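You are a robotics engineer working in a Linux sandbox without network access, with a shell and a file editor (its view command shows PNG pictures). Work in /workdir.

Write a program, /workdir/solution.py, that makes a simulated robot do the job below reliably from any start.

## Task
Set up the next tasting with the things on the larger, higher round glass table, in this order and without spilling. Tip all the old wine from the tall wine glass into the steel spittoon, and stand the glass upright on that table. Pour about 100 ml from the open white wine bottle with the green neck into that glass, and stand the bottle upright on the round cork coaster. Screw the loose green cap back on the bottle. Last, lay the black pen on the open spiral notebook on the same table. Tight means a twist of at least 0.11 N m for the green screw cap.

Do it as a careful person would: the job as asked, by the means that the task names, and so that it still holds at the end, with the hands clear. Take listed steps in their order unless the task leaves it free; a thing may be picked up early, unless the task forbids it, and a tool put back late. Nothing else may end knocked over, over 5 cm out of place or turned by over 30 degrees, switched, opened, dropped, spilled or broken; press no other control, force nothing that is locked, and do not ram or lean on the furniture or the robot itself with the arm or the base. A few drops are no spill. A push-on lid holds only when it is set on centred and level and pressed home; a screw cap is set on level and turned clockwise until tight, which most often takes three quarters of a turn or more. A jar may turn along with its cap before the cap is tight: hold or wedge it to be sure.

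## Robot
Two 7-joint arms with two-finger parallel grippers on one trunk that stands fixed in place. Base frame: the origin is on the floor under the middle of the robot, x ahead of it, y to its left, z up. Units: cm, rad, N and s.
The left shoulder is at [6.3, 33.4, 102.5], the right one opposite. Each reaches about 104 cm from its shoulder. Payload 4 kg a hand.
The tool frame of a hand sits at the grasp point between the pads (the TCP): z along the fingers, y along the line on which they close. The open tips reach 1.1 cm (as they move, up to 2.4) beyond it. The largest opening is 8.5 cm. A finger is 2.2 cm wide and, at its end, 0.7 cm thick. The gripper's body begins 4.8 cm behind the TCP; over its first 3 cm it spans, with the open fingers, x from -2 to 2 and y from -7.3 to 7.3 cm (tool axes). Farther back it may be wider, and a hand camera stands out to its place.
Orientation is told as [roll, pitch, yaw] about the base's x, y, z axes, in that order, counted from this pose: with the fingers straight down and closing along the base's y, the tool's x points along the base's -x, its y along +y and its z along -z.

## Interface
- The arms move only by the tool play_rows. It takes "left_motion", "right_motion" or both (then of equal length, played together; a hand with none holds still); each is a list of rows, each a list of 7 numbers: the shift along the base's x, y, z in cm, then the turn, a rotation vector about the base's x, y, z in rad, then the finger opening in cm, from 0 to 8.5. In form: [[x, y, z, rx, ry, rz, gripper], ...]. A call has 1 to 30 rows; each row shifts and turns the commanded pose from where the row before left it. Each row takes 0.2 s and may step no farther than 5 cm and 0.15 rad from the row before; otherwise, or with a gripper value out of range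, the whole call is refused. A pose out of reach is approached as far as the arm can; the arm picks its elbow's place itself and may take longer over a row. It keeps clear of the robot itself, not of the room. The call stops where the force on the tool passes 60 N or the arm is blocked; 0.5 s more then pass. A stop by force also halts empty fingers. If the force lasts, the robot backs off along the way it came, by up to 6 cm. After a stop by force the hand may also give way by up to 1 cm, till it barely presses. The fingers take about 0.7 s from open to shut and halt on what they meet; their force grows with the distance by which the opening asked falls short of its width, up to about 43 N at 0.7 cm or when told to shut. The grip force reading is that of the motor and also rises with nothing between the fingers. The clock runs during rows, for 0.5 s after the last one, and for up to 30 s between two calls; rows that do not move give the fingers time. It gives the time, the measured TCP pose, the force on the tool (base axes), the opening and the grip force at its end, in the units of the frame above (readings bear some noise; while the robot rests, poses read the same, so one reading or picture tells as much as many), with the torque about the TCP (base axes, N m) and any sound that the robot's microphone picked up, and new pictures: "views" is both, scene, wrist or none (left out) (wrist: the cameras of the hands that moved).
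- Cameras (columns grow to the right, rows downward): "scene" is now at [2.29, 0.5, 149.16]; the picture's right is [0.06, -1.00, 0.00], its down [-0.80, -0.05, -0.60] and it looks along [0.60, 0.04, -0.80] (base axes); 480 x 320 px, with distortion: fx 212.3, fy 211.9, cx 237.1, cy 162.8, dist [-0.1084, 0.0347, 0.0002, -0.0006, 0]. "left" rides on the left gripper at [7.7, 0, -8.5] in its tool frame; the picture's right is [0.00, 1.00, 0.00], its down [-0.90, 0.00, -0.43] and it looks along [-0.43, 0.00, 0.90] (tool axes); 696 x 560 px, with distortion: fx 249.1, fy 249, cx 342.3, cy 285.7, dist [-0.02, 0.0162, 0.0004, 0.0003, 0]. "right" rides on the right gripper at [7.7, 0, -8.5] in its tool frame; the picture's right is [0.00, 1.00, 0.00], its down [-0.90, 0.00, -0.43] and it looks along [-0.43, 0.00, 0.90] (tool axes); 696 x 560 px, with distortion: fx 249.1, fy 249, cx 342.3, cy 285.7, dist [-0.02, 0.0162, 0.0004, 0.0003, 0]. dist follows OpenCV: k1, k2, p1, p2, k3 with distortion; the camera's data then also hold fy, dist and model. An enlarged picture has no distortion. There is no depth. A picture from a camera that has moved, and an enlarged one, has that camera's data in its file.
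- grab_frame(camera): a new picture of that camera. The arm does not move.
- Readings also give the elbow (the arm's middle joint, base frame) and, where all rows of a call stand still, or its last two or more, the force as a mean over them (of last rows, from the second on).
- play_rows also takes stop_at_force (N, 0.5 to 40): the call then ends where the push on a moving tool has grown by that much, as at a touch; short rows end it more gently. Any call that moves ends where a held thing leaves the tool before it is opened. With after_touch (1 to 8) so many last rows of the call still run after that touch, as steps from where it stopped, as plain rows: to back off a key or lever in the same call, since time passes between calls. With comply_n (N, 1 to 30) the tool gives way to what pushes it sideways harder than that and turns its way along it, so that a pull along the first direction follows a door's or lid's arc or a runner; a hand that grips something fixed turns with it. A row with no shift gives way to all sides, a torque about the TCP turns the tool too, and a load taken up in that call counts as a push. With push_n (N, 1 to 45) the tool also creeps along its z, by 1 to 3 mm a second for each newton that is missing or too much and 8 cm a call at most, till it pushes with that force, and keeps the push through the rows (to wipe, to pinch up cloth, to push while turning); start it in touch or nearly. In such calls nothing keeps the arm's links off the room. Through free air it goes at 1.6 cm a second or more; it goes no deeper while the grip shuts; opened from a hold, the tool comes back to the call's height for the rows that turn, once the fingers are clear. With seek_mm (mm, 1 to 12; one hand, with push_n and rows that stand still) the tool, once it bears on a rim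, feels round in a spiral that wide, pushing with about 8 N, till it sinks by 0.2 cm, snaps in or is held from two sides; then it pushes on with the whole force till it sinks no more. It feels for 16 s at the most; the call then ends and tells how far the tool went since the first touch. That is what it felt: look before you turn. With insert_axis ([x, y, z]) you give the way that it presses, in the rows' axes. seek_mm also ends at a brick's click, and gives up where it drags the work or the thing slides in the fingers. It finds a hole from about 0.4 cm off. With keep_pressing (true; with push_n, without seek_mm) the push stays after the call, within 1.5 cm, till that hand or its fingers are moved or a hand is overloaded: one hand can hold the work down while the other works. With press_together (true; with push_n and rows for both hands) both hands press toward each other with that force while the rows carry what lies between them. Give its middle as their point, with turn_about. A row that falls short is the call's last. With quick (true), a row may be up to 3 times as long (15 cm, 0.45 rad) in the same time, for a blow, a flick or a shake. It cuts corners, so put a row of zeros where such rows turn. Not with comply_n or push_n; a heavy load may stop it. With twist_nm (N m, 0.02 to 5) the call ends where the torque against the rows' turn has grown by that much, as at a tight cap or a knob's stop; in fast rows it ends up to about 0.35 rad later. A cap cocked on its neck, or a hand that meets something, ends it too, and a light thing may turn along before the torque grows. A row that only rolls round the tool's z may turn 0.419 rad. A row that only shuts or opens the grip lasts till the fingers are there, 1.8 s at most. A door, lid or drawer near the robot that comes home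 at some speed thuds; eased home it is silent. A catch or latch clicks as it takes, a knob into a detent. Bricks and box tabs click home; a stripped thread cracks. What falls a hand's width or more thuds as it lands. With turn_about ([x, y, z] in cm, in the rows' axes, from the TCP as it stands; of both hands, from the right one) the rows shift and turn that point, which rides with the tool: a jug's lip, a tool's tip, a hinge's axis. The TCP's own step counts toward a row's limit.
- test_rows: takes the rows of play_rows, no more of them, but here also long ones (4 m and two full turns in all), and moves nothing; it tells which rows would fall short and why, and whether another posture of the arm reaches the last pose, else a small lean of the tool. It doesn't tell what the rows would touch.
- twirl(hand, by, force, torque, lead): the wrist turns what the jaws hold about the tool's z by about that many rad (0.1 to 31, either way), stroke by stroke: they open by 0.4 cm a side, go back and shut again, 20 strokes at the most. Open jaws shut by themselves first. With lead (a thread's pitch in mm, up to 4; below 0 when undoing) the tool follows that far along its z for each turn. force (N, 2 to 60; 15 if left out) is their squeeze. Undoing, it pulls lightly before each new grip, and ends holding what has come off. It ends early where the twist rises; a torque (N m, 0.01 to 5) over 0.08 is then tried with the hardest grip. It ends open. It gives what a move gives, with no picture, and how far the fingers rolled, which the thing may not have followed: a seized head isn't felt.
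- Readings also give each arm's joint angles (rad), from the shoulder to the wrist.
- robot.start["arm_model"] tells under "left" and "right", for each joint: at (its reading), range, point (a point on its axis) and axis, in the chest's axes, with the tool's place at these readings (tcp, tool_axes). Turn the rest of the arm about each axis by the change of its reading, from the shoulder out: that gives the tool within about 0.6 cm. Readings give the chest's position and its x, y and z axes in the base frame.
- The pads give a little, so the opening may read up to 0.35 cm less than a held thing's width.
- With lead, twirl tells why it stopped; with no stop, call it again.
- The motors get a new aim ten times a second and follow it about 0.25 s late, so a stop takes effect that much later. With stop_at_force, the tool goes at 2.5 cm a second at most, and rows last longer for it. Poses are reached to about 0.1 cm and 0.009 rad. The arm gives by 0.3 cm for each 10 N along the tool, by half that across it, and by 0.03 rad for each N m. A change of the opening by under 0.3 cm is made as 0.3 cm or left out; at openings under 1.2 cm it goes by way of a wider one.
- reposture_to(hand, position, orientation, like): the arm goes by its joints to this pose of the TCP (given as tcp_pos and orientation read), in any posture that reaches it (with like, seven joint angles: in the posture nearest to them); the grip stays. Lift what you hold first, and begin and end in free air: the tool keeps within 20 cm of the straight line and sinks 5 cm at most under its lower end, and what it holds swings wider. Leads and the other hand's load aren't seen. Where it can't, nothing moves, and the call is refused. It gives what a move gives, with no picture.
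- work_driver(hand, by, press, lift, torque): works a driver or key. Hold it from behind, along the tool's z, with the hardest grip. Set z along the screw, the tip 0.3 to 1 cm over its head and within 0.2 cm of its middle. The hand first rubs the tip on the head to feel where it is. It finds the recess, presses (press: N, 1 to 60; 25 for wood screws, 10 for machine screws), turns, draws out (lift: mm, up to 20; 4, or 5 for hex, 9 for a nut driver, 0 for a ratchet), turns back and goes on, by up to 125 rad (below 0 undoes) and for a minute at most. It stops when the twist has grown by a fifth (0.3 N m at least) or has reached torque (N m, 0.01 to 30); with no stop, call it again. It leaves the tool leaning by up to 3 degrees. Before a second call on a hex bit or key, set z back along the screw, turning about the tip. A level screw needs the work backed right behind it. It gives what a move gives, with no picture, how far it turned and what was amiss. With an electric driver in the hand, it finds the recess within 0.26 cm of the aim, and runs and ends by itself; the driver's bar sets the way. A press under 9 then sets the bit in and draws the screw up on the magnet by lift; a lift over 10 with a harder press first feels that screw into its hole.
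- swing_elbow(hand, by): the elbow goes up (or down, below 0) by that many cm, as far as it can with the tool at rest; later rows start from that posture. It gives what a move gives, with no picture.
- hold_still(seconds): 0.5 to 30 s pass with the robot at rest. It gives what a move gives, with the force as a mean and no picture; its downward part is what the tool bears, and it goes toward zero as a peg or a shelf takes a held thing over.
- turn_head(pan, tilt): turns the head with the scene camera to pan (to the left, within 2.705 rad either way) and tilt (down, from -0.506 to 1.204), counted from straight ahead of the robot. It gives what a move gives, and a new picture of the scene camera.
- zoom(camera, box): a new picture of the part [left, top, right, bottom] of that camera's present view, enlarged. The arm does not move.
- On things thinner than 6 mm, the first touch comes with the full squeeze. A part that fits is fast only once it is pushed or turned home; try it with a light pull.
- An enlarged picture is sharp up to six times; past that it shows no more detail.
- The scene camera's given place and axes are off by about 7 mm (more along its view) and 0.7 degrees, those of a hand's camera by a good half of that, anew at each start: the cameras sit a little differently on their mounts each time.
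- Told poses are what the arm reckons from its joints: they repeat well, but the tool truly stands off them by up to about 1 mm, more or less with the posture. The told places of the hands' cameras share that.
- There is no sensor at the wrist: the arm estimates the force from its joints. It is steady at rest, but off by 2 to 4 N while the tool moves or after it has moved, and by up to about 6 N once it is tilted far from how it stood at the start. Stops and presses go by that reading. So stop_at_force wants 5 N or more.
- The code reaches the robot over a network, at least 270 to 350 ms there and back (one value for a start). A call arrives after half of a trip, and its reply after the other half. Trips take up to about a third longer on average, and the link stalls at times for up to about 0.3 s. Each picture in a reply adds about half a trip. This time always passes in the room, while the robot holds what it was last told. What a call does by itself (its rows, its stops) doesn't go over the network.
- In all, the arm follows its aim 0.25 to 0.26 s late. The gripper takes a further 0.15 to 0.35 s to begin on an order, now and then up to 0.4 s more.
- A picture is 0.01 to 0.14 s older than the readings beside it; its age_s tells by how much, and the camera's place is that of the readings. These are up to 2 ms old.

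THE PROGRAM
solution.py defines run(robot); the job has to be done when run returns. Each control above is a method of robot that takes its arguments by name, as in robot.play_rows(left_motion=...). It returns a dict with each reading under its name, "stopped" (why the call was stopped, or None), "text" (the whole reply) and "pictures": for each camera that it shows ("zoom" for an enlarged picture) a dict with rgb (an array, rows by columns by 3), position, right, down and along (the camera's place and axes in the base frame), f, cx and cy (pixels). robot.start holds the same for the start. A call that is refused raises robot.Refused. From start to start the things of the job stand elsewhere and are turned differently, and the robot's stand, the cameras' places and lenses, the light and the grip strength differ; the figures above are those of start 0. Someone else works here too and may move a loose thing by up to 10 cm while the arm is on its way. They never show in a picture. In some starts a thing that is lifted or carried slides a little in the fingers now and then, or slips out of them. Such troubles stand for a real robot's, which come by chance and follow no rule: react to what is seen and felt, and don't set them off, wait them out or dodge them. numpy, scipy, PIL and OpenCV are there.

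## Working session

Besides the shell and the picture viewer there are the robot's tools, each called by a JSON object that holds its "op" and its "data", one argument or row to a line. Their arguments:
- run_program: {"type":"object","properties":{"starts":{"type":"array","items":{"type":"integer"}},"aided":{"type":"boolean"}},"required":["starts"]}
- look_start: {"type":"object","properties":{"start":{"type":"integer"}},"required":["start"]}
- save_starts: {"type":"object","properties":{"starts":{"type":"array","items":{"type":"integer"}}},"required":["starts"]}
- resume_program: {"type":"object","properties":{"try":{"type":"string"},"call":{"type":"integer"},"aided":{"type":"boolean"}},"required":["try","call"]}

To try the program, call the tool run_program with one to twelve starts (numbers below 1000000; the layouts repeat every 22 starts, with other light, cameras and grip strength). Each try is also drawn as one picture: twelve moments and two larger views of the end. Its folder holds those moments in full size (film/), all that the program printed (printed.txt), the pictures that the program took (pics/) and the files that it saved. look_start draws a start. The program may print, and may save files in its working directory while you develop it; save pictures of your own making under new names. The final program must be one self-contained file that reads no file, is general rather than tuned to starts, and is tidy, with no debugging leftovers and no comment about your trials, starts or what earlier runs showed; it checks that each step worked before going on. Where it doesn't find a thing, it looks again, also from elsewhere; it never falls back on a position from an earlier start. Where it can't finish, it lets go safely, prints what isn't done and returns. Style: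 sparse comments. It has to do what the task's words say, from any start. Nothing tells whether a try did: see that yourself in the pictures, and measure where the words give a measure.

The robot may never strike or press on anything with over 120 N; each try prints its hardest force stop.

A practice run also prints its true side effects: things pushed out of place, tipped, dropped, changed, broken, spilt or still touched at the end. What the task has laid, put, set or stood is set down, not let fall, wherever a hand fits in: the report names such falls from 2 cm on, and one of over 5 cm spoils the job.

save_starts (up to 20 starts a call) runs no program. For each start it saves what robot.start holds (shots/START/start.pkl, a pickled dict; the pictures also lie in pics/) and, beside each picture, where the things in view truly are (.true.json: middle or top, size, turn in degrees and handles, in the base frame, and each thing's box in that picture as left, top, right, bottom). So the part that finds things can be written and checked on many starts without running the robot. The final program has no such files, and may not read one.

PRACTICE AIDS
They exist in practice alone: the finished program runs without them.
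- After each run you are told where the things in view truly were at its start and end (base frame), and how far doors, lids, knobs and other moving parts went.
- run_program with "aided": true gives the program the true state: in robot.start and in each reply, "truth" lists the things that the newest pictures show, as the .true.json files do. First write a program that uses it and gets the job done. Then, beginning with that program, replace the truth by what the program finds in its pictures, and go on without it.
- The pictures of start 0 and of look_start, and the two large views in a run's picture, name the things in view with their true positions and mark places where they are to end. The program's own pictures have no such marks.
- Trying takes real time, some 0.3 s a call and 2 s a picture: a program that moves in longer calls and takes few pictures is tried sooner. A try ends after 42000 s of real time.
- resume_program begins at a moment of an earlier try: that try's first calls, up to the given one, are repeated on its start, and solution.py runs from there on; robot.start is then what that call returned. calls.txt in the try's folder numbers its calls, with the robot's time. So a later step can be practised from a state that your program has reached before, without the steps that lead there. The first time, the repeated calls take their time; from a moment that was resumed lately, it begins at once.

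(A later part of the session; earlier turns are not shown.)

```bash
cd /workdir; cat dev/src/10_head.py
```

```text
"""Sets up a wine tasting: empty the glass, pour 100 ml, cap the bottle, lay down the pen.

Lengths are in cm, poses are 4 x 4 matrices in the base frame.
"""
from collections import namedtuple
from itertools import product

import cv2
import numpy as np
from scipy.optimize import least_squares
from scipy.spatial.transform import Rotation

HANDS = ('left', 'right')
UP = np.array([0., 0., 1.])
TOOL_ZERO = np.diag([-1., 1., -1.])
OPEN = 8.5

TABLE_Z, TABLE_R = 66.0, 27.1
COASTER_R, COASTER_H = 5.0, 0.6
CAP_R, CAP_H = 1.58, 1.8
GLASS_H, FOOT_R, RIM_R = 22.9, 4.15, 2.8
BOTTLE_H, BOTTLE_R, NECK_R, MOUTH_R = 31.4, 3.6, 1.5, 1.35
SLEEVE = (26.5, 30.1)
SPITTOON_H, SPITTOON_R = 20.8, 6.35
PEN_LENGTH, PEN_R = 14.0, 0.55
BOOK_SIZE, PAGE_H = (31.0, 21.0), 0.8

# Upright things as stacked cylinders: radius, bottom, top.
SHAPES = {
    'glass': [(FOOT_R, 0, .5), (.7, .5, 9.5), (2.4, 9.5, 10.7), (4.3, 10.7, 15), (3.9, 15, 19), (3.4, 19, GLASS_H)],
    'bottle': [(BOTTLE_R, 0, 22.5), (3.1, 22.5, 24), (2.2, 24, 25.3), (1.6, 25.3, BOTTLE_H + .3)],
    'spittoon': [(5.2 + .2 * (i + 1), 3.5 * i, 3.5 * (i + 1)) for i in range(6)],
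    'cap': [(CAP_R, 0, CAP_H)],
    'coaster': [(COASTER_R, 0, COASTER_H)],
}
# Inside of the wine glass: height, radius.
BOWL = np.array([(9.6, 0), (9.75, .7), (10.5, 1.9), (11.3, 3.2), (11.9, 3.85), (12.6, 4.15), (13.2, 4.17),
                 (14, 4.1), (GLASS_H, 2.7)])
# Cylinders to keep out of (x, y, radius, bottom, top): the robot's stand, and the furniture round the table.
STAND = [(0, 0, 8, 0, 160), (-983.5, 0, 1000, 0, 74.5)]
FURNITURE = [(-6, 52, 5.5, 0, 87), (7, 53, 5, 0, 73), (1038, 0, 1000, 0, 115), (0, -1075, 1000, 0, 95)]


class Trouble(Exception):
    """A step went wrong in a way that another attempt may mend."""


class GiveUp(Exception):
    """The job cannot be finished."""


# ---------------------------------------------------------------- geometry

def unit(v):
    v = np.asarray(v, float)
    return v / np.linalg.norm(v, axis=-1, keepdims=True)


def heading(degrees):
    a = np.radians(degrees)
    return np.stack([np.cos(a), np.sin(a), 0 * a], -1)


def bearing(v):
    return float(np.degrees(np.arctan2(v[1], v[0])))


def at(xy, z):
    return np.array([xy[0], xy[1], z], float)


def apart(a, b):
    return float(np.hypot(a[0] - b[0], a[1] - b[1]))


def turn(axis, degrees):
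    return Rotation.from_rotvec(unit(axis) * np.radians(degrees)).as_matrix()


def pose(position, axes=np.eye(3)):
    m = np.eye(4)
    m[:3, :3], m[:3, 3] = axes, position
    return m


def shifted(m, by):
    return pose(m[:3, 3] + by, m[:3, :3])


def carry(m, points):
    return np.asarray(points) @ m[:3, :3].T + m[:3, 3]


def axes_along(z, x):
    z = unit(z)
    x = unit(x - z * (x @ z))
    return np.column_stack([x, np.cross(z, x), z])


def level_hand(yaw):
    """Fingers level and pointing along yaw, camera on top."""
    return axes_along(heading(yaw), UP)


def hanging_hand(yaw):
    """Fingers down, camera on the side of yaw."""
    return axes_along(-UP, heading(yaw))


def euler(axes):
    m = axes @ TOOL_ZERO
    yaw = np.arctan2(m[1, 0], m[0, 0])
    m = turn(UP, -np.degrees(yaw)) @ m
    return [float(np.arctan2(-m[1, 2], m[1, 1])), float(np.arctan2(-m[2, 0], m[0, 0])), float(yaw)]


def difference(a, b):
    return b[:3, 3] - a[:3, 3], Rotation.from_matrix(b[:3, :3] @ a[:3, :3].T).as_rotvec()


def trace(keys, step=2.0, swing=0.12):
    """Evenly spaced poses along straight legs between the key poses."""
    out = [keys[0][None]]
    for a, b in zip(keys, keys[1:]):
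        shift, spin = difference(a, b)
        n = int(np.ceil(max(np.linalg.norm(shift) / step, np.linalg.norm(spin) / swing, 1)))
        t = np.arange(1, n + 1)[:, None] / n
        leg = np.tile(a, (n, 1, 1))
        leg[:, :3, 3] += t * shift
        leg[:, :3, :3] = Rotation.from_rotvec(t * spin).as_matrix() @ a[:3, :3]
        out.append(leg)
    return np.concatenate(out)


def fingertip(gap):
    return 2.42 - 1.32 * (gap / OPEN) ** 2.7


def hand_balls(gap):
    """Gripper, cameras and wrist as balls (x, y, z, radius) in the tool frame."""
    tip, y, bend = fingertip(gap), gap / 2, .67 - .8 * gap / OPEN
    pivot = np.array([y + 2.7, tip - 5.1])
    knuckle = np.array([3.06 + 3.18 * np.cos(bend), -8.3 + 3.18 * np.sin(bend)])
    balls = [(0, 0, -10, 3.9), (0, 0, -13.5, 4.1), (0, 0, -17, 4.3), (0, 0, -21, 4.3), (0, 0, -25, 4.5),
             (0, 0, -30, 5.4), (8.2, 0, -9.6, 2.9), (5, 0, -11, 1.6), (6.3, 0, -16.3, 2.1)]
    for s in (-1, 1):
        balls += [(x, s * (y + .35), tip - z, .5) for x in (-.65, .65) for z in (.5, 1.6)]
        balls += [(0, s * (y + .9), tip - 3.1, 1.15), (0, s * 1.6, -7.6, 2.3), (6.3, s * 2.9, -16.3, 2)]
        balls += [(x, s * (y + .8), tip - 5, 1.1) for x in (-.9, .9)]
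        balls += [(0, s * p[0], p[1], 1.35) for p in (pivot, (pivot + knuckle) / 2, knuckle)]
    return np.array(balls, float)


def shape_balls(name):
    """A thing as balls in its own frame, whose origin is the middle of its foot."""
    def ring(r, z, size, n):
        return [(*(r * heading(a))[:2], z, size) for a in np.arange(n) * 360 / n]
    if name == 'glass':
        balls = ring(FOOT_R - .3, .3, .4, 14) + ring(RIM_R - .3, GLASS_H - .4, .45, 12) + ring(2.8, 12.7, 1.55, 10)
        balls += [(0, 0, 14.5, 4.1), (0, 0, 17, 3.7), (0, 0, 19.5, 3.3), (0, 0, 10.5, 1.3)]
    elif name == 'bottle':
        balls = ring(2.7, .9, 1, 8) + [(0, 0, z, 3.65) for z in np.arange(3.6, 22, 2.2)]
        balls += [(0, 0, 24, 2.1)] + [(0, 0, z, 1.55) for z in (26, 27.3, 28.6, 29.9)] + ring(.9, 31, .5, 6)
    elif name == 'spittoon':
        balls = ring(4.2, 1, 1.1, 12) + ring(5.4, 19.9, 1.1, 14) + [(0, 0, z, 5.2 + z / 18) for z in (5.5, 9, 12, 14.5)]
    elif name == 'pen':
        balls = [(x, 0, PEN_R, .7) for x in np.linspace(-6.5, 6.5, 10)]
    else:
        balls = [(0, 0, CAP_H / 2, CAP_R)]
    return np.array(balls, float)


def place_balls(poses, balls):
    centres = np.einsum('...ij,bj->...bi', poses[..., :3, :3], balls[:, :3]) + poses[..., None, :3, 3]
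    return np.concatenate([centres, np.broadcast_to(balls[:, 3:], centres.shape[:-1] + (1,))], -1)


def to_cylinders(balls, cylinders):
    """Least gap between the balls on the last axis but one and upright cylinders."""
    if not len(cylinders):
        return np.full(balls.shape[:-2], 99.)
    x, y, z, size = (balls[..., i, None].astype(np.float32) for i in range(4))
    cx, cy, r, bottom, top = np.asarray(cylinders, np.float32).T
    out, over = np.sqrt((x - cx) ** 2 + (y - cy) ** 2) - r, np.maximum(bottom - z, z - top)
    outside = np.sqrt(np.maximum(out, 0) ** 2 + np.maximum(over, 0) ** 2)
    return (outside + np.minimum(np.maximum(out, over), 0) - size).min((-1, -2))


def to_balls(balls, others):
    a, b = balls[..., :3], others[:, :3]
    squares = (a * a).sum(-1)[..., None] + (b * b).sum(-1) - 2 * a @ b.T
    return (np.sqrt(np.maximum(squares, 0)) - balls[..., 3:] - others[:, 3]).min((-1, -2))


class Linkage:
    """An arm's kinematics, for many postures at once."""

    def __init__(self, model, chest):
        self.zero = np.array(model['at'])
        self.low, self.high = np.array(model['range']).T
        self.points, self.axes = carry(chest, model['point']), unit(model['axis']) @ chest[:3, :3].T
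        self.tool = chest @ pose(model['tcp'], Rotation.from_matrix(np.transpose(model['tool_axes'])).as_matrix())
        self.cross = np.array([np.cross(np.eye(3), a) for a in self.axes])

    def forward(self, q):
        """Tool poses, and a point on each joint's axis with that axis."""
        d = (q - self.zero)[..., None, None]
        turns = np.eye(3) + np.sin(d) * self.cross + (1 - np.cos(d)) * (self.cross @ self.cross)
        rot, shift = np.tile(np.eye(3), (len(q), 1, 1)), np.zeros((len(q), 3))
        points, axes = np.empty((len(q), 7, 3)), np.empty((len(q), 7, 3))
        for i in range(7):
            points[:, i], axes[:, i] = rot @ self.points[i] + shift, rot @ self.axes[i]
            rot = rot @ turns[:, i]
            shift = points[:, i] - rot @ self.points[i]
        tool = np.tile(np.eye(4), (len(q), 1, 1))
        tool[:, :3, :3], tool[:, :3, 3] = rot @ self.tool[:3, :3], rot @ self.tool[:3, 3] + shift
        return tool, points, axes

    def approach(self, q, goals):
        """One least-motion step toward the goals, as the arm takes it; also the error before it, in m and rad."""
        tool, points, axes = self.forward(q)
        jac = np.concatenate([np.cross(axes, tool[:, None, :3, 3] - points) / 100, axes], 2)
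        spin = Rotation.from_matrix(goals[:, :3, :3] @ tool[:, :3, :3].transpose(0, 2, 1)).as_rotvec()
        error = np.concatenate([(goals[:, :3, 3] - tool[:, :3, 3]) / 100, spin], 1)
        free = np.ones_like(q)
        for _ in range(2):
            part = jac * free[..., None]
            dq = (part @ np.linalg.solve(part.transpose(0, 2, 1) @ part + 2e-5 * np.eye(6), error[..., None]))[..., 0]
            stuck = (q <= self.low) & (dq < 0) | (q >= self.high) & (dq > 0)
            if not stuck.any():
                break
            free[stuck] = 0
        dq *= np.minimum(1, .3 / np.abs(dq).max(1, keepdims=True).clip(1e-9))
        return np.clip(q + dq, self.low, self.high), np.linalg.norm(error, axis=1)

    def follow(self, q, paths):
        """Postures along each path, and the error left at each pose."""
        n = max(len(p) for p in paths)
        goals = np.array([p[np.minimum(np.arange(n), len(p) - 1)] for p in paths])
        q = np.tile(q, (len(paths), 1))
        postures, errors = np.empty((len(paths), n, 7)), np.empty((len(paths), n))
        for k in range(n):
            for _ in range(3):
                q, errors[:, k] = self.approach(q, goals[:, k])
            postures[:, k] = q
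        return postures, errors

    def limb_balls(self, q):
        points = self.forward(q)[1]
        shoulder, elbow, wrist = points[:, 1], points[:, 3], points[:, 5]
        centres = [shoulder + t * (elbow - shoulder) for t in np.linspace(0, 1, 7)]
        centres += [elbow + t * (wrist - elbow) for t in np.linspace(.2, .8, 4)]
        centres = np.stack(centres, 1)
        return np.concatenate([centres, np.full(centres.shape[:2] + (1,), 5.4)], 2)
```

```bash
cd /workdir; cat dev/src/20_arm.py
```

```text
# ---------------------------------------------------------------- arms

# Postures high above the table's side, alike for both arms, and one on the way between them.
HANGING = np.array([0, .3, 0, 1.35, 0, 1.49, 0])
LEVEL = np.array([-.8, .55, 0, 2.3, 1.7, -1.55, 0])
BETWEEN = np.array([-.4, .2, 0, 1.75, .85, -.05, 0])

# A stretch of motion: key poses, finger gap, balls of what is held (tool frame), and things that it may touch.
Leg = namedtuple('Leg', 'keys gap load skip', defaults=(None, ()))
Option = namedtuple('Option', 'legs cost tag', defaults=(0., None))


class Link:
    """The robot, with its latest readings."""

    def __init__(self, robot):
        self.robot, self.readings = robot, robot.start

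    def __call__(self, control, **arguments):
        try:
            reply = getattr(self.robot, control)(**arguments)
        except self.robot.Refused as refusal:
            raise Trouble(f'{control} was refused: {refusal}') from refusal
        if 'left_tcp_pos' in reply:
            self.readings = reply
        return reply


class Arm:
    def __init__(self, link, name):
        start = link.robot.start
        self.link, self.name = link, name
        self.side = 1 if name == 'left' else -1
        self.linkage = Linkage(start['arm_model'][name], pose(start['chest position'], np.transpose(start['chest axes'])))
        self.aim, self.gap = self.pose, OPEN
        self.held, self.grip = None, None

    def reading(self, key):
        return np.array(self.link.readings[f'{self.name}_{key}'])

    @property
    def pose(self):
        return pose(self.reading('tcp_pos'), Rotation.from_euler('xyz', self.reading('orientation')).as_matrix() @ TOOL_ZERO)

    @property
    def joints(self):
        return self.reading('joint angles')

    @property
    def opening(self):
        return float(self.reading('finger_gap'))

    @property
    def load(self):
        return place_balls(self.grip, shape_balls(self.held)) if self.held else None

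    def balls(self):
        parts = [place_balls(self.pose, hand_balls(min(self.opening, OPEN))), self.linkage.limb_balls(self.joints[None])[0]]
        return np.vstack(parts + ([place_balls(self.pose, self.load)] if self.held else []))

    def rows(self, poses):
        return [[float(v) for v in np.concatenate(difference(a, b))] + [float(self.gap)]
                for a, b in zip([self.aim, *poses], poses)]

    def play(self, poses, **options):
        """One row for each pose. Returns whether a force or twist stop that was asked for ended it."""
        for i in range(0, len(poses), 30):
            part = poses[i:i + 30]
            stopped = self.link('play_rows', **{f'{self.name}_motion': self.rows(part)}, **options)['stopped']
            shift, spin = (np.linalg.norm(d) for d in difference(self.pose, part[-1]))
            astray = shift > .7 or spin > .05
            self.aim = self.pose if stopped or astray or 'push_n' in options else part[-1]
            if stopped and 'as was asked' in stopped:
                return True
            if stopped or astray and 'push_n' not in options:
                raise Trouble(f'the {self.name} arm did not get there: {stopped or "out of reach"}')
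        return False

    def move(self, *keys, step=3.5, swing=.12):
        """Straight legs through the key poses, each eased in and out."""
        poses = []
        for a, b in zip([self.aim, *keys], keys):
            shift, spin = difference(a, b)
            length = max(np.linalg.norm(shift) / step, np.linalg.norm(spin) / swing)
            if length < 1e-3:
                continue
            n = int(np.ceil(length)) + (2 if length > 1 else 0)
            speed = np.minimum(1, np.minimum(np.arange(1, n + 1), np.arange(n, 0, -1)) / 3)
            leg = [pose(a[:3, 3] + t * shift, Rotation.from_rotvec(t * spin).as_matrix() @ a[:3, :3])
                   for t in np.cumsum(speed) / speed.sum()]
            if len(poses) + len(leg) > 30:
                self.play(poses)
                poses = []
            poses += leg
        self.play(poses)

    def feel(self, by, force=7., step=.15):
        """Creeps along until it touches something; returns whether it did."""
        return self.play(trace([self.aim, shifted(self.aim, by)], step)[1:], stop_at_force=force)

    def fingers(self, gap):
        self.gap = gap
        self.link('play_rows', **{f'{self.name}_motion': self.rows([self.aim])})
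        return self.opening

    def wait(self, seconds):
        self.link('hold_still', seconds=seconds)

    def can_play(self, keys):
        keys = keys if len(keys) <= 30 else [keys[int(i)] for i in np.linspace(0, len(keys) - 1, 30)]
        try:
            return 'every row is in reach' in self.link('test_rows', **{f'{self.name}_motion': self.rows(keys)})['text']
        except Trouble:
            return True

    def posture_pose(self, q):
        return self.linkage.forward(q[None])[0][0]

    def posture_for(self, goal, seed):
        postures, errors = self.linkage.follow(seed, [trace([self.posture_pose(seed), goal, goal])])
        return postures[0, -1] if errors[0, -1] < .004 else None

    def take_posture(self, q):
        goal = self.posture_pose(q)
        reply = self.link('reposture_to', hand=self.name, position=goal[:3, 3].tolist(), orientation=euler(goal[:3, :3]),
                          like=q.tolist())
        self.aim = self.pose
        if reply['stopped']:
            raise Trouble(f'the {self.name} arm was stopped: {reply["stopped"]}')


class Planner:
    """Picks motions that keep clear of everything and that the joints can follow."""

    def __init__(self, arms, scene):
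        self.arms, self.scene = arms, scene
        self.random = np.random.default_rng(0)

    def other(self, arm):
        return self.arms['right' if arm.name == 'left' else 'left']

    def gauge(self, arm, gap, load=None, skip=()):
        """A function that gives the clearance of the hand and its load at many poses."""
        hand, other = hand_balls(gap), self.other(arm).balls()
        tall = np.vstack([self.scene.cylinders(skip), self.scene.room(), (6, 33, 6, 0, 108), (6, -33, 6, 0, 108)])
        flat = self.scene.flat_cylinders(skip)
        balls = hand if load is None else np.vstack([hand, load])
        low = len(hand) if 'table' in skip else len(balls)

        def clearance(poses):
            placed = place_balls(poses, balls)
            gaps = np.minimum(to_cylinders(placed, tall), to_cylinders(placed[:, :low], flat) + .5)
            near = other[to_balls(other[:, None], place_balls(poses[::3], np.array([[0, 0, -12, 26.]]))[:, 0]) < 6]
            return np.minimum(gaps, to_balls(placed, near) - 2) if len(near) else gaps
        return clearance

    @staticmethod
    def crowding(gaps):
        return float((np.maximum(0, 3 - gaps) ** 2).sum() + 6 * max(0, 2 - gaps.min()) ** 2)

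    def strain(self, arm, paths, lead_in=None):
        """What each path costs the joints; infinite where they cannot follow it or a limb hits something."""
        postures, errors = arm.linkage.follow(arm.joints, paths)
        solid = np.vstack([self.scene.cylinders(), self.scene.room(), self.scene.flat_cylinders()[:1]])
        other, costs = self.other(arm).balls(), []
        for i, path in enumerate(paths):
            part = slice(lead_in[i] if lead_in else 0, len(path))
            q = postures[i, part]
            limbs = arm.linkage.limb_balls(q[::2])
            gap = min(to_cylinders(limbs, solid).min(), to_balls(limbs, other).min() - 2)
            margin = np.minimum(q - arm.linkage.low, arm.linkage.high - q)
            margin[:, 3] = np.minimum(margin[:, 3] + .1, q[:, 3] - .25)
            margin = np.minimum(margin.min(1), np.abs(q[:, 5]))
            bad = errors[i, part].max() > .004 or gap < .5
            costs.append(np.inf if bad else 400 * max(0, .25 - margin.min()) ** 2 + 2 * max(0, 4 - gap) ** 2)
        return np.array(costs)

    def rank(self, arm, options, least=.3, enough=6):
        """The options that can be done, best first."""
        gauges, rated = {}, []
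        for option in options:
            cost, paths = option.cost, []
            for leg in option.legs:
                key = (leg.gap, id(leg.load), leg.skip)
                if key not in gauges:
                    gauges[key] = self.gauge(arm, *leg[1:])
                paths.append(trace(leg.keys, 1.5))
                gaps = gauges[key](paths[-1])
                cost += self.crowding(gaps) if gaps.min() >= least else np.inf
                if cost == np.inf:
                    break
            else:
                rated.append((cost, option, np.concatenate(paths)))
        rated.sort(key=lambda r: r[0])
        ranked = []
        for i in range(0, len(rated), 40):
            batch = rated[i:i + 40]
            if len(ranked) >= enough and batch[0][0] > ranked[enough - 1].cost:
                break
            leads = [trace([arm.aim, path[0]], 3, .2) for _, _, path in batch]
            strains = self.strain(arm, [np.concatenate([lead, r[2]]) for lead, r in zip(leads, batch)], [len(a) for a in leads])
            ranked += [r[1]._replace(cost=r[0] + s) for r, s in zip(batch, strains) if s < np.inf]
            ranked.sort(key=lambda o: o.cost)
        return ranked[:enough]

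    def detour(self, start, goal):
        """Random key poses from start to goal."""
        rnd = self.random
        a, b = start[:3, 3], goal[:3, 3]
        cruise = max(a[2], b[2]) + rnd.choice([0, rnd.uniform(0, 8), rnd.uniform(0, 40)])
        spread = rnd.choice([0, 3, 8])
        first, last = (at(p[:2] + rnd.normal(0, spread, 2), cruise if rnd.random() < .7 else rnd.uniform(p[2], cruise))
                       for p in (a, b))
        middle = at((first + last)[:2] / 2 + rnd.normal(0, rnd.choice([0, 6, 14]), 2), max(first[2], last[2]))
        aside = a + rnd.choice([0, 3, 6]) * heading(rnd.uniform(0, 360)) + rnd.uniform(0, 1.5) * UP
        return np.array([aside, first, middle, last]), np.array([0, 0, rnd.choice([0, .5, .5, 1]), 1])

    def routes(self, arm, goal, skip=()):
        """Ways to the goal that keep clear of everything, best first."""
        start = arm.aim
        clearance = self.gauge(arm, min(arm.opening, OPEN), arm.load, skip)
        least = min(.6, clearance(np.array([start, goal])).min() - .15)
        spin = difference(start, goal)[1]

        def rate(points, shares):
            keys = [start] + [pose(p, Rotation.from_rotvec(s * spin).as_matrix() @ start[:3, :3])
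                              for p, s in zip(points, shares)] + [goal]
            path = trace(keys)
            gaps = clearance(path)
            return self.crowding(gaps) + len(path) / 2 + 1e4 * (gaps.min() < least), points, shares, keys[1:], gaps.min()

        found = [rate([], [])]
        if found[0][4] > 3:
            yield [found[0][3]]
        found += [rate(*self.detour(start, goal)) for _ in range(120)]
        for spread in (4, 2, 1):
            found.sort(key=lambda f: f[0])
            found += [rate(f[1] + self.random.normal(0, spread, (4, 3)) * (self.random.random((4, 1)) < .5), f[2])
                      for f in found[:6] if len(f[1]) for _ in range(7)]
        found = sorted((f for f in found if f[0] < 1e4), key=lambda f: f[0])
        for i in range(0, len(found), 30):
            yield [f[3] for f in found[i:i + 30]]

    def go(self, arm, goal, then=(), skip=(), **speed):
        """Moves to the goal so that the key poses in `then` can follow. Returns False, unmoved, if it finds no way."""
        for ways in self.routes(arm, goal, skip):
            strains = self.strain(arm, [trace([arm.aim, *keys, *then]) for keys in ways])
            for i in np.argsort(strains + .3 * np.arange(len(ways)))[:2]:
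                if strains[i] < np.inf and arm.can_play([*ways[i], *then]):
                    arm.move(*ways[i], **speed)
                    return True
        return False

    def begin(self, arm, options, what, least=.3, **speed):
        """Moves to the beginning of the best option, and returns that option."""
        for option in self.rank(arm, options, least):
            keys = [key for leg in option.legs for key in leg.keys]
            if self.go(arm, keys[0], keys[1:], **speed):
                return option
        raise Trouble(f'no clear way to {what}')

    def park(self, arm, posture):
        """Takes the empty hand to the HANGING or the LEVEL posture."""
        own = LEVEL if arm.aim[2, 2] > -.35 else HANGING
        if own is not posture or np.abs(arm.joints - posture).max() > .1:
            rest = arm.posture_pose(own)
            if not self.swings_free(arm, own):
                stops = [rest, pose(rest[:3, 3], arm.aim[:3, :3]), pose(at(arm.aim[:2, 3], rest[2, 3]), arm.aim[:3, :3])]
                if not any(self.go(arm, stop) and self.swings_free(arm, own) for stop in stops):
                    raise Trouble(f'no clear way back for the {arm.name} hand')
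            for q in [own] if own is posture else [own, BETWEEN, posture]:
                self.swing(arm, q)

    def swings_free(self, arm, posture):
        q = np.linspace(arm.joints, posture, 20)
        poses = arm.linkage.forward(q)[0]
        return poses[:, 2, 3].min() > TABLE_Z + BOTTLE_H + 3 and self.gauge(arm, min(arm.opening, OPEN))(poses).min() > 3

    @staticmethod
    def swing(arm, posture):
        """Goes by the joints, in short steps so that the tool stays near the checked way."""
        span = np.abs(posture - arm.joints)
        if span.max() > .05:
            for q in np.linspace(arm.joints, posture, int(np.ceil(max(span[:6].max(), span[6] / 3) / .9)) + 1)[1:]:
                arm.take_posture(q)
```

```bash
cd /workdir; cat dev/src/30_view.py; cat dev/c1.py; cat dev/build.sh; cat dev/layouts.py; cat dev/mont.py
```

```text
# ---------------------------------------------------------------- pictures

class View:
    """A picture with its camera. `mount` is that camera's error: a shift and a turn in its own axes."""

    def __init__(self, picture, camera, mount, blockers):
        self.camera, self.mount, self.blockers = camera, mount, blockers
        self.rgb = picture['rgb'].astype(np.float32)
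        self.told_position = np.array(picture['position'], float)
        self.told_axes = Rotation.from_matrix([picture['right'], picture['down'], picture['along']]).as_matrix()
        self.focal = np.array([picture['f'], picture.get('fy', picture['f'])])
        self.centre = np.array([picture['cx'], picture['cy']])
        self.dist = np.array(picture.get('dist', np.zeros(5)))
        self.table_colour = None
        self.blurred = {}

    @property
    def position(self):
        return self.told_position + self.mount[:3] @ self.told_axes

    def project(self, points, mount=None):
        mount = self.mount if mount is None else mount
        local = ((points - self.told_position) @ self.told_axes.T - mount[:3]) @ Rotation.from_rotvec(mount[3:]).as_matrix()
        xy = np.clip(local[..., :2] / np.maximum(local[..., 2:], 1e-3), -3, 3)
        if self.dist.any():
            x, y = xy[..., 0], xy[..., 1]
            (k1, k2, p1, p2, _), r = self.dist, x * x + y * y
            xy = xy * (1 + k1 * r + k2 * r * r)[..., None]
            xy += np.stack([2 * p1 * x * y + p2 * (r + 2 * x * x), p1 * (r + 2 * y * y) + 2 * p2 * x * y], -1)
        return xy * self.focal + self.centre

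    def pixel_size(self, point):
        return float(np.linalg.norm(point - self.position) / self.focal[0])

    def sample(self, points, blur=0.):
        """The colours at a two-dimensional array of points, blurred over so many cm, and which are in the picture."""
        sigma = round(max(.6, blur / self.pixel_size(points.reshape(-1, 3).mean(0))), 1)
        if sigma not in self.blurred:
            self.blurred[sigma] = cv2.GaussianBlur(self.rgb, (0, 0), sigma)
        uv = self.project(points).astype(np.float32)
        inside = ((uv > 1) & (uv < np.array(self.rgb.shape[1::-1]) - 2)).all(-1)
        return cv2.remap(self.blurred[sigma], uv, None, cv2.INTER_LINEAR, borderMode=cv2.BORDER_REPLICATE), inside

    def tint(self, colours):
        """Log colours relative to the table top's."""
        return np.log(colours + 12) - np.log(self.table_colour + 12)

    def hidden(self, points, cylinders=()):
        """Which points an arm or one of the cylinders hides."""
        eye = self.position
        rays = (points.reshape(-1, 3) - eye).astype(np.float32)
        length = np.linalg.norm(rays, axis=1)
        hidden = np.zeros(len(rays), bool)
        offsets, size = self.blockers[:, :3] - eye, self.blockers[:, 3] + .25
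        distance = np.linalg.norm(offsets, axis=1)
        for offset, d, r in zip(offsets.astype(np.float32), distance, size):
            if d > r + .5:
                hidden |= (rays @ offset > length * np.sqrt(d * d - r * r)) & (length > d - r)
        rise = np.where(np.abs(rays[:, 2]) < 1e-4, 1e-4, rays[:, 2])
        flat = (rays[:, :2] ** 2).sum(1) + 1e-6
        for x, y, r, bottom, top in cylinders:
            offset = (np.array([x, y]) - eye[:2]).astype(np.float32)
            ends = (bottom - eye[2]) / rise, (top - eye[2]) / rise
            enter, leave = np.maximum(np.minimum(*ends), 0), np.minimum(np.maximum(*ends), 1)
            t = np.clip(rays[:, :2] @ offset / flat, enter, leave)
            hidden |= (enter < leave) & (((rays[:, :2] * t[:, None] - offset) ** 2).sum(1) < (r + .3) ** 2)
        return hidden.reshape(points.shape[:-1])


class Cameras:
    def __init__(self, link, arms):
        self.link, self.arms = link, arms
        self.mounts = {name: np.zeros(6) for name in ('scene', *HANDS)}
        self.wide = {name: self.view(link.robot.start['pictures'][name], name) for name in self.mounts}
        self.start_poses = {name: arm.pose for name, arm in arms.items()}

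    def view(self, picture, camera):
        return View(picture, camera, self.mounts[camera], np.vstack([arm.balls() for arm in self.arms.values()]))

    def on_tool(self, camera):
        """The pose of a hand's camera in its tool frame."""
        view = self.wide[camera]
        return np.linalg.inv(self.start_poses[camera]) @ pose(view.told_position, view.told_axes.T)

    def look(self, camera, points):
        """A picture enlarged on the points, or None if they are outside the camera's field."""
        wide = self.wide[camera]
        if camera != 'scene':
            points = carry(self.start_poses[camera] @ np.linalg.inv(self.arms[camera].pose), points)
        size = np.array(wide.rgb.shape[1::-1])
        uv = wide.project(np.asarray(points, float))
        low, high = np.clip(uv.min(0), 0, size), np.clip(uv.max(0), 0, size)
        if (high - low).min() < 3:
            return None
        half = size / 2 * np.clip(((high - low) / size).max(), 1 / 6, 1)
        middle = np.clip((low + high) / 2, half, size - half)
        box = [int(round(v)) for v in (*(middle - half), *(middle + half))]
        if half[0] > .42 * size[0]:
            return self.view(self.link('grab_frame', camera=camera)['pictures'][camera], camera)
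        return self.view(self.link('zoom', camera=camera, box=box)['pictures']['zoom'], camera)


def around(xy, radius, bottom, top):
    """Points on a cylinder, to aim a camera at."""
    rim = radius * heading(np.arange(0, 360, 30))
    return np.vstack([at(xy, bottom) + rim, at(xy, top) + rim])
class FakeScene:
    def cylinders(s,skip=()): return np.zeros((0,5))
    def room(s): return np.array(STAND)
    def flat_cylinders(s,skip=()): return np.array([[*s.table,TABLE_R,60,66]])
def run(robot):
    import pickle
    link=Link(robot); arms={h:Arm(link,h) for h in HANDS}; cams=Cameras(link,arms); sc=FakeScene(); pl=Planner(arms,sc)
    truth={}
    def note():
        for t in link.last.get('truth',[]): truth.setdefault(t['name'],t)
    call=Link.__call__
    def spy(self,c,**k):
        r=call(self,c,**k); self.last=r; note(); return r
    Link.__call__=spy
    link.last=robot.start; note()
    T=sc.table=np.array(truth['high glass table']['top'][:2])
    area=around(T,29,TABLE_Z,TABLE_Z+20)
    views=[cams.look(c,area) for c in ('scene','left','right')]
    for h,a in arms.items():
        q=a.posture_for(pose([T[0]-9,T[1]+21*a.side,111],hanging_hand(50*a.side)),HANGING)
        print(h,q,pl.swings_free(a,q)); pl.swing(a,q); print(link.readings['time_s'],a.joints)
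    views+=[cams.look(c,area) for c in HANDS]
    for a in arms.values():
        pl.park(a,LEVEL); print(link.readings['time_s'],a.joints,a.pose[:3,3])
    views+=[cams.look(c,area) for c in ('scene','left','right')]
    out=[dict(camera=v.camera,rgb=v.rgb.astype(np.uint8),position=v.told_position,right=v.told_axes[0],down=v.told_axes[1],along=v.told_axes[2],f=v.focal[0],fy=v.focal[1],cx=v.centre[0],cy=v.centre[1],dist=v.dist,blockers=v.blockers) for v in views]
    pickle.dump(dict(views=out,truth=truth,start=robot.start),open('survey.pkl','wb'))
#!/bin/bash
# usage: build.sh [extra files appended]
cd /workdir; python3 - "$@" <<'P'
import glob,sys
parts=[open(f).read().strip('\n') for f in sorted(glob.glob('dev/src/*.py'))]
open('dev/sol.py','w').write('\n\n\n'.join(parts)+'\n')
parts+=[open(f).read().strip('\n') for f in sys.argv[1:]]
open('solution.py','w').write('\n\n\n'.join(parts)+'\n')
P
import json,pickle,sys
import numpy as np
def truth(s):
    th={}
    for c in ['scene','left','right']:
        for t in json.load(open(f'/workdir/shots/{s}/pics/000_{c}.true.json'))['things']:
            th.setdefault(t['name'],t)
    return th
if __name__=='__main__':
  for s in range(32):
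    th=truth(s)
    T=np.array(th['high glass table']['top'][:2])
    o=f'{s:2d} T={T} '
    for n,k in (('wine glass','gl'),('steel spittoon','sp'),('white wine bottle','bo'),('coaster','co'),('black ballpoint pen','pen'),('open spiral notebook','nb')):
        if n in th:
            t=th[n]; c=np.array(t['centre'][:2])-T
            o+=f"{k}({c[0]:.1f},{c[1]:.1f}"+(f" y{t['yaw']:.0f}" if k in('pen','nb') else '')+(f" t{t['tilt']}" if k=='sp' and t['tilt'] else '')+') '
        else: o+=k+'? '
    print(o, [n for n in th if n not in ('wine glass','steel spittoon','white wine bottle','coaster','black ballpoint pen','open spiral notebook','high glass table')])
import sys,cv2,numpy as np,glob
# usage: mont.py out cols width files...
out,cols,w=sys.argv[1],int(sys.argv[2]),int(sys.argv[3]); ims=[]
for f in sys.argv[4:]:
    i=cv2.imread(f); h=int(w*.81); s=min(w/i.shape[1],h/i.shape[0]); i=cv2.resize(i,None,fx=s,fy=s,interpolation=cv2.INTER_AREA if s<1 else cv2.INTER_CUBIC)
    o=np.zeros((h,w,3),np.uint8); o[:min(h,i.shape[0]),:min(w,i.shape[1])]=i[:h,:w]; cv2.putText(o,f.split('/')[-1][:-4],(4,16),0,.5,(0,255,255),1); ims.append(o)
while len(ims)%cols: ims.append(np.zeros_like(ims[0]))
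cv2.imwrite(out,np.vstack([np.hstack(ims[i:i+cols]) for i in range(0,len(ims),cols)]))
```

```bash
cd /workdir; python3 dev/layouts.py | head -22; ls runs/011_start22 runs/011_start22/pics; cat runs/011_start22/printed.txt; python3 dev/mont.py dev/v/a.png 3 640 runs/011_start22/pics/*zoom*.png
```

```text
 0 T=[65. -5.] gl(-8.0,-17.0) sp(0.0,-9.0) bo(-12.3,12.4) co(-10.2,-0.5) pen? nb(17.9,8.2 y-63)  []
 1 T=[60.  0.] gl(-8.6,-17.2) sp(0.0,-9.0 t9) bo(-19.0,13.0) co(-4.5,1.8) pen? nb(19.4,8.5 y-126)  []
 2 T=[65.  5.] gl(-8.0,-17.0) sp(0.0,-9.0) bo(-10.1,13.0) co(-11.8,-3.1) pen(4.0,-2.9 y85) nb(17.5,9.9 y110)  []
 3 T=[65.  5.] gl(-16.5,-11.9) sp(-0.2,-9.3 t9) bo(-8.0,7.4) co(-19.0,0.0) pen(-2.6,-5.8 y91) nb(13.5,13.0 y172)  []
 4 T=[60. 10.] gl(-14.2,-14.8) sp(0.0,-9.0) bo(-10.0,14.8) co(-15.0,0.3) pen(-1.0,-19.6 y-44) nb(19.4,7.0 y95)  []
 5 T=[55.  0.] gl(-8.0,-17.0) sp(0.0,-9.0) bo(-13.0,15.0) co(-19.0,0.0) pen(9.3,-17.0 y0) nb(18.6,10.2 y117)  []
 6 T=[65. -5.] gl(-14.3,-13.4) sp(0.0,-9.0) bo(-12.4,13.4) co(-13.2,0.4) pen(8.5,-17.3 y131) nb(18.6,10.2 y117)  []
 7 T=[60.  5.] gl(-17.0,-12.9) sp(0.1,-6.6 t11) bo(-14.1,12.3) co(-19.0,0.0) pen(-1.4,-14.3 y-9) nb(15.7,4.5 y116)  []
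 8 T=[50.  0.] gl(-13.4,-12.6) sp(0.0,-9.0) bo(-9.9,14.0) co(-10.7,1.7) pen(7.5,-19.5 y-119) nb(18.3,7.9 y-153)  []
 9 T=[50.  5.] gl(-8.0,-17.0) sp(0.0,-9.0) bo(-11.0,19.5) co(-19.0,2.0) pen(12.5,-15.1 y-20) nb(18.6,10.2 y117)  []
10 T=[50.  0.] gl(-11.8,-14.1) sp(-1.1,-10.7) bo(-17.0,11.5) co(-19.2,-2.3) pen(18.4,-14.7 y-5) nb(18.4,10.6 y56)  []
11 T=[ 55. -10.] gl(-13.4,-17.0) sp(0.0,-9.0) bo(-15.6,14.0) co(-12.2,-0.4) pen(6.0,-20.0 y167) nb(17.2,7.8 y-127)  []
12 T=[60. -5.] gl(-13.6,-15.9) sp(0.0,-9.0) bo(-6.5,3.8) co(-18.2,5.4) pen(8.3,-14.3 y-44) nb(16.2,11.2 y157)  []
13 T=[50.  5.] gl(-13.0,-12.2) sp(-1.8,-11.7) bo(-9.6,16.7) co(-14.3,0.2) pen(11.7,-17.4 y61) nb(13.6,18.1 y89)  []
14 T=[65.  0.] gl(-13.0,-17.3) sp(0.0,-9.0) bo(-10.1,13.2) co(-13.9,-4.4) pen(6.0,-16.1 y-51) nb(17.4,3.6 y20)  []
15 T=[60. -5.] gl(-13.2,-14.2) sp(0.0,-9.0) bo(-11.9,14.1) co(-9.8,0.1) pen(13.1,-16.5 y164) nb(12.4,15.1 y113)  []
16 T=[55.  0.] gl(-12.1,-18.5) sp(0.0,-9.0) bo(-15.9,15.2) co(-13.5,1.0) pen(4.6,-17.8 y145) nb(18.5,6.2 y-116)  []
17 T=[60.  0.] gl(-12.6,-13.7) sp(-1.9,-10.1) bo(-16.6,15.4) co(-14.3,4.1) pen(8.1,-15.1 y-168) nb(15.2,2.4 y-88)  []
18 T=[ 55. -10.] gl(-8.5,-17.3) sp(-0.9,-8.8 t8) bo(-10.4,19.7) co(-12.5,-0.9) pen(8.6,-6.9 y-96) nb(15.2,6.9 y-66)  []
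19 T=[55. -5.] gl(-8.0,-17.1) sp(0.9,-10.5 t4) bo(-17.2,14.7) co(-1.8,-2.1) pen(12.1,-11.2 y-136) nb(14.8,14.7 y115)  []
20 T=[55.  0.] gl(12.4,-14.4) sp(0.0,-9.0) bo(-12.1,18.5) co(-18.5,-3.3) pen(-7.4,0.0 y155) nb(17.8,10.0 y-99)  []
21 T=[65. 10.] gl(-15.3,-16.3) sp(0.0,-9.0) bo(-12.1,12.5) co(-16.2,-1.2) pen(-5.1,-15.9 y24) nb(17.5,10.1 y-78)  []
runs/011_start22:
calls.txt
film
film.png
pics
printed.txt
solution.py
survey.pkl

runs/011_start22/pics:
000_left.json
000_left.png
000_right.json
000_right.png
000_scene.json
000_scene.png
001_zoom.json
001_zoom.png
002_zoom.json
002_zoom.png
003_zoom.json
003_zoom.png
012_zoom.json
012_zoom.png
013_zoom.json
013_zoom.png
029_zoom.json
029_zoom.png
030_zoom.json
030_zoom.png
031_zoom.json
031_zoom.png
left [ 0.37867011  0.53555     0.11244701  0.93060564 -0.05763671  1.67811461
 -1.16083696] True
14.0 [ 0.384  0.538  0.124  0.929 -0.065  1.681 -1.155]
right [ 0.21327837  0.46992402  0.14208998  1.039606   -0.06441435  1.63584103
 -0.9630229 ] True
26.5 [ 0.229  0.473  0.173  1.037 -0.077  1.641 -0.948]
44.9 [-0.833  0.553 -0.042  2.299  1.703 -1.531 -0.003] [ 47.13  31.16 106.53]
61.7 [-0.831  0.545 -0.037  2.297  1.707 -1.525 -0.01 ] [ 47.09 -31.25 106.48]
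```

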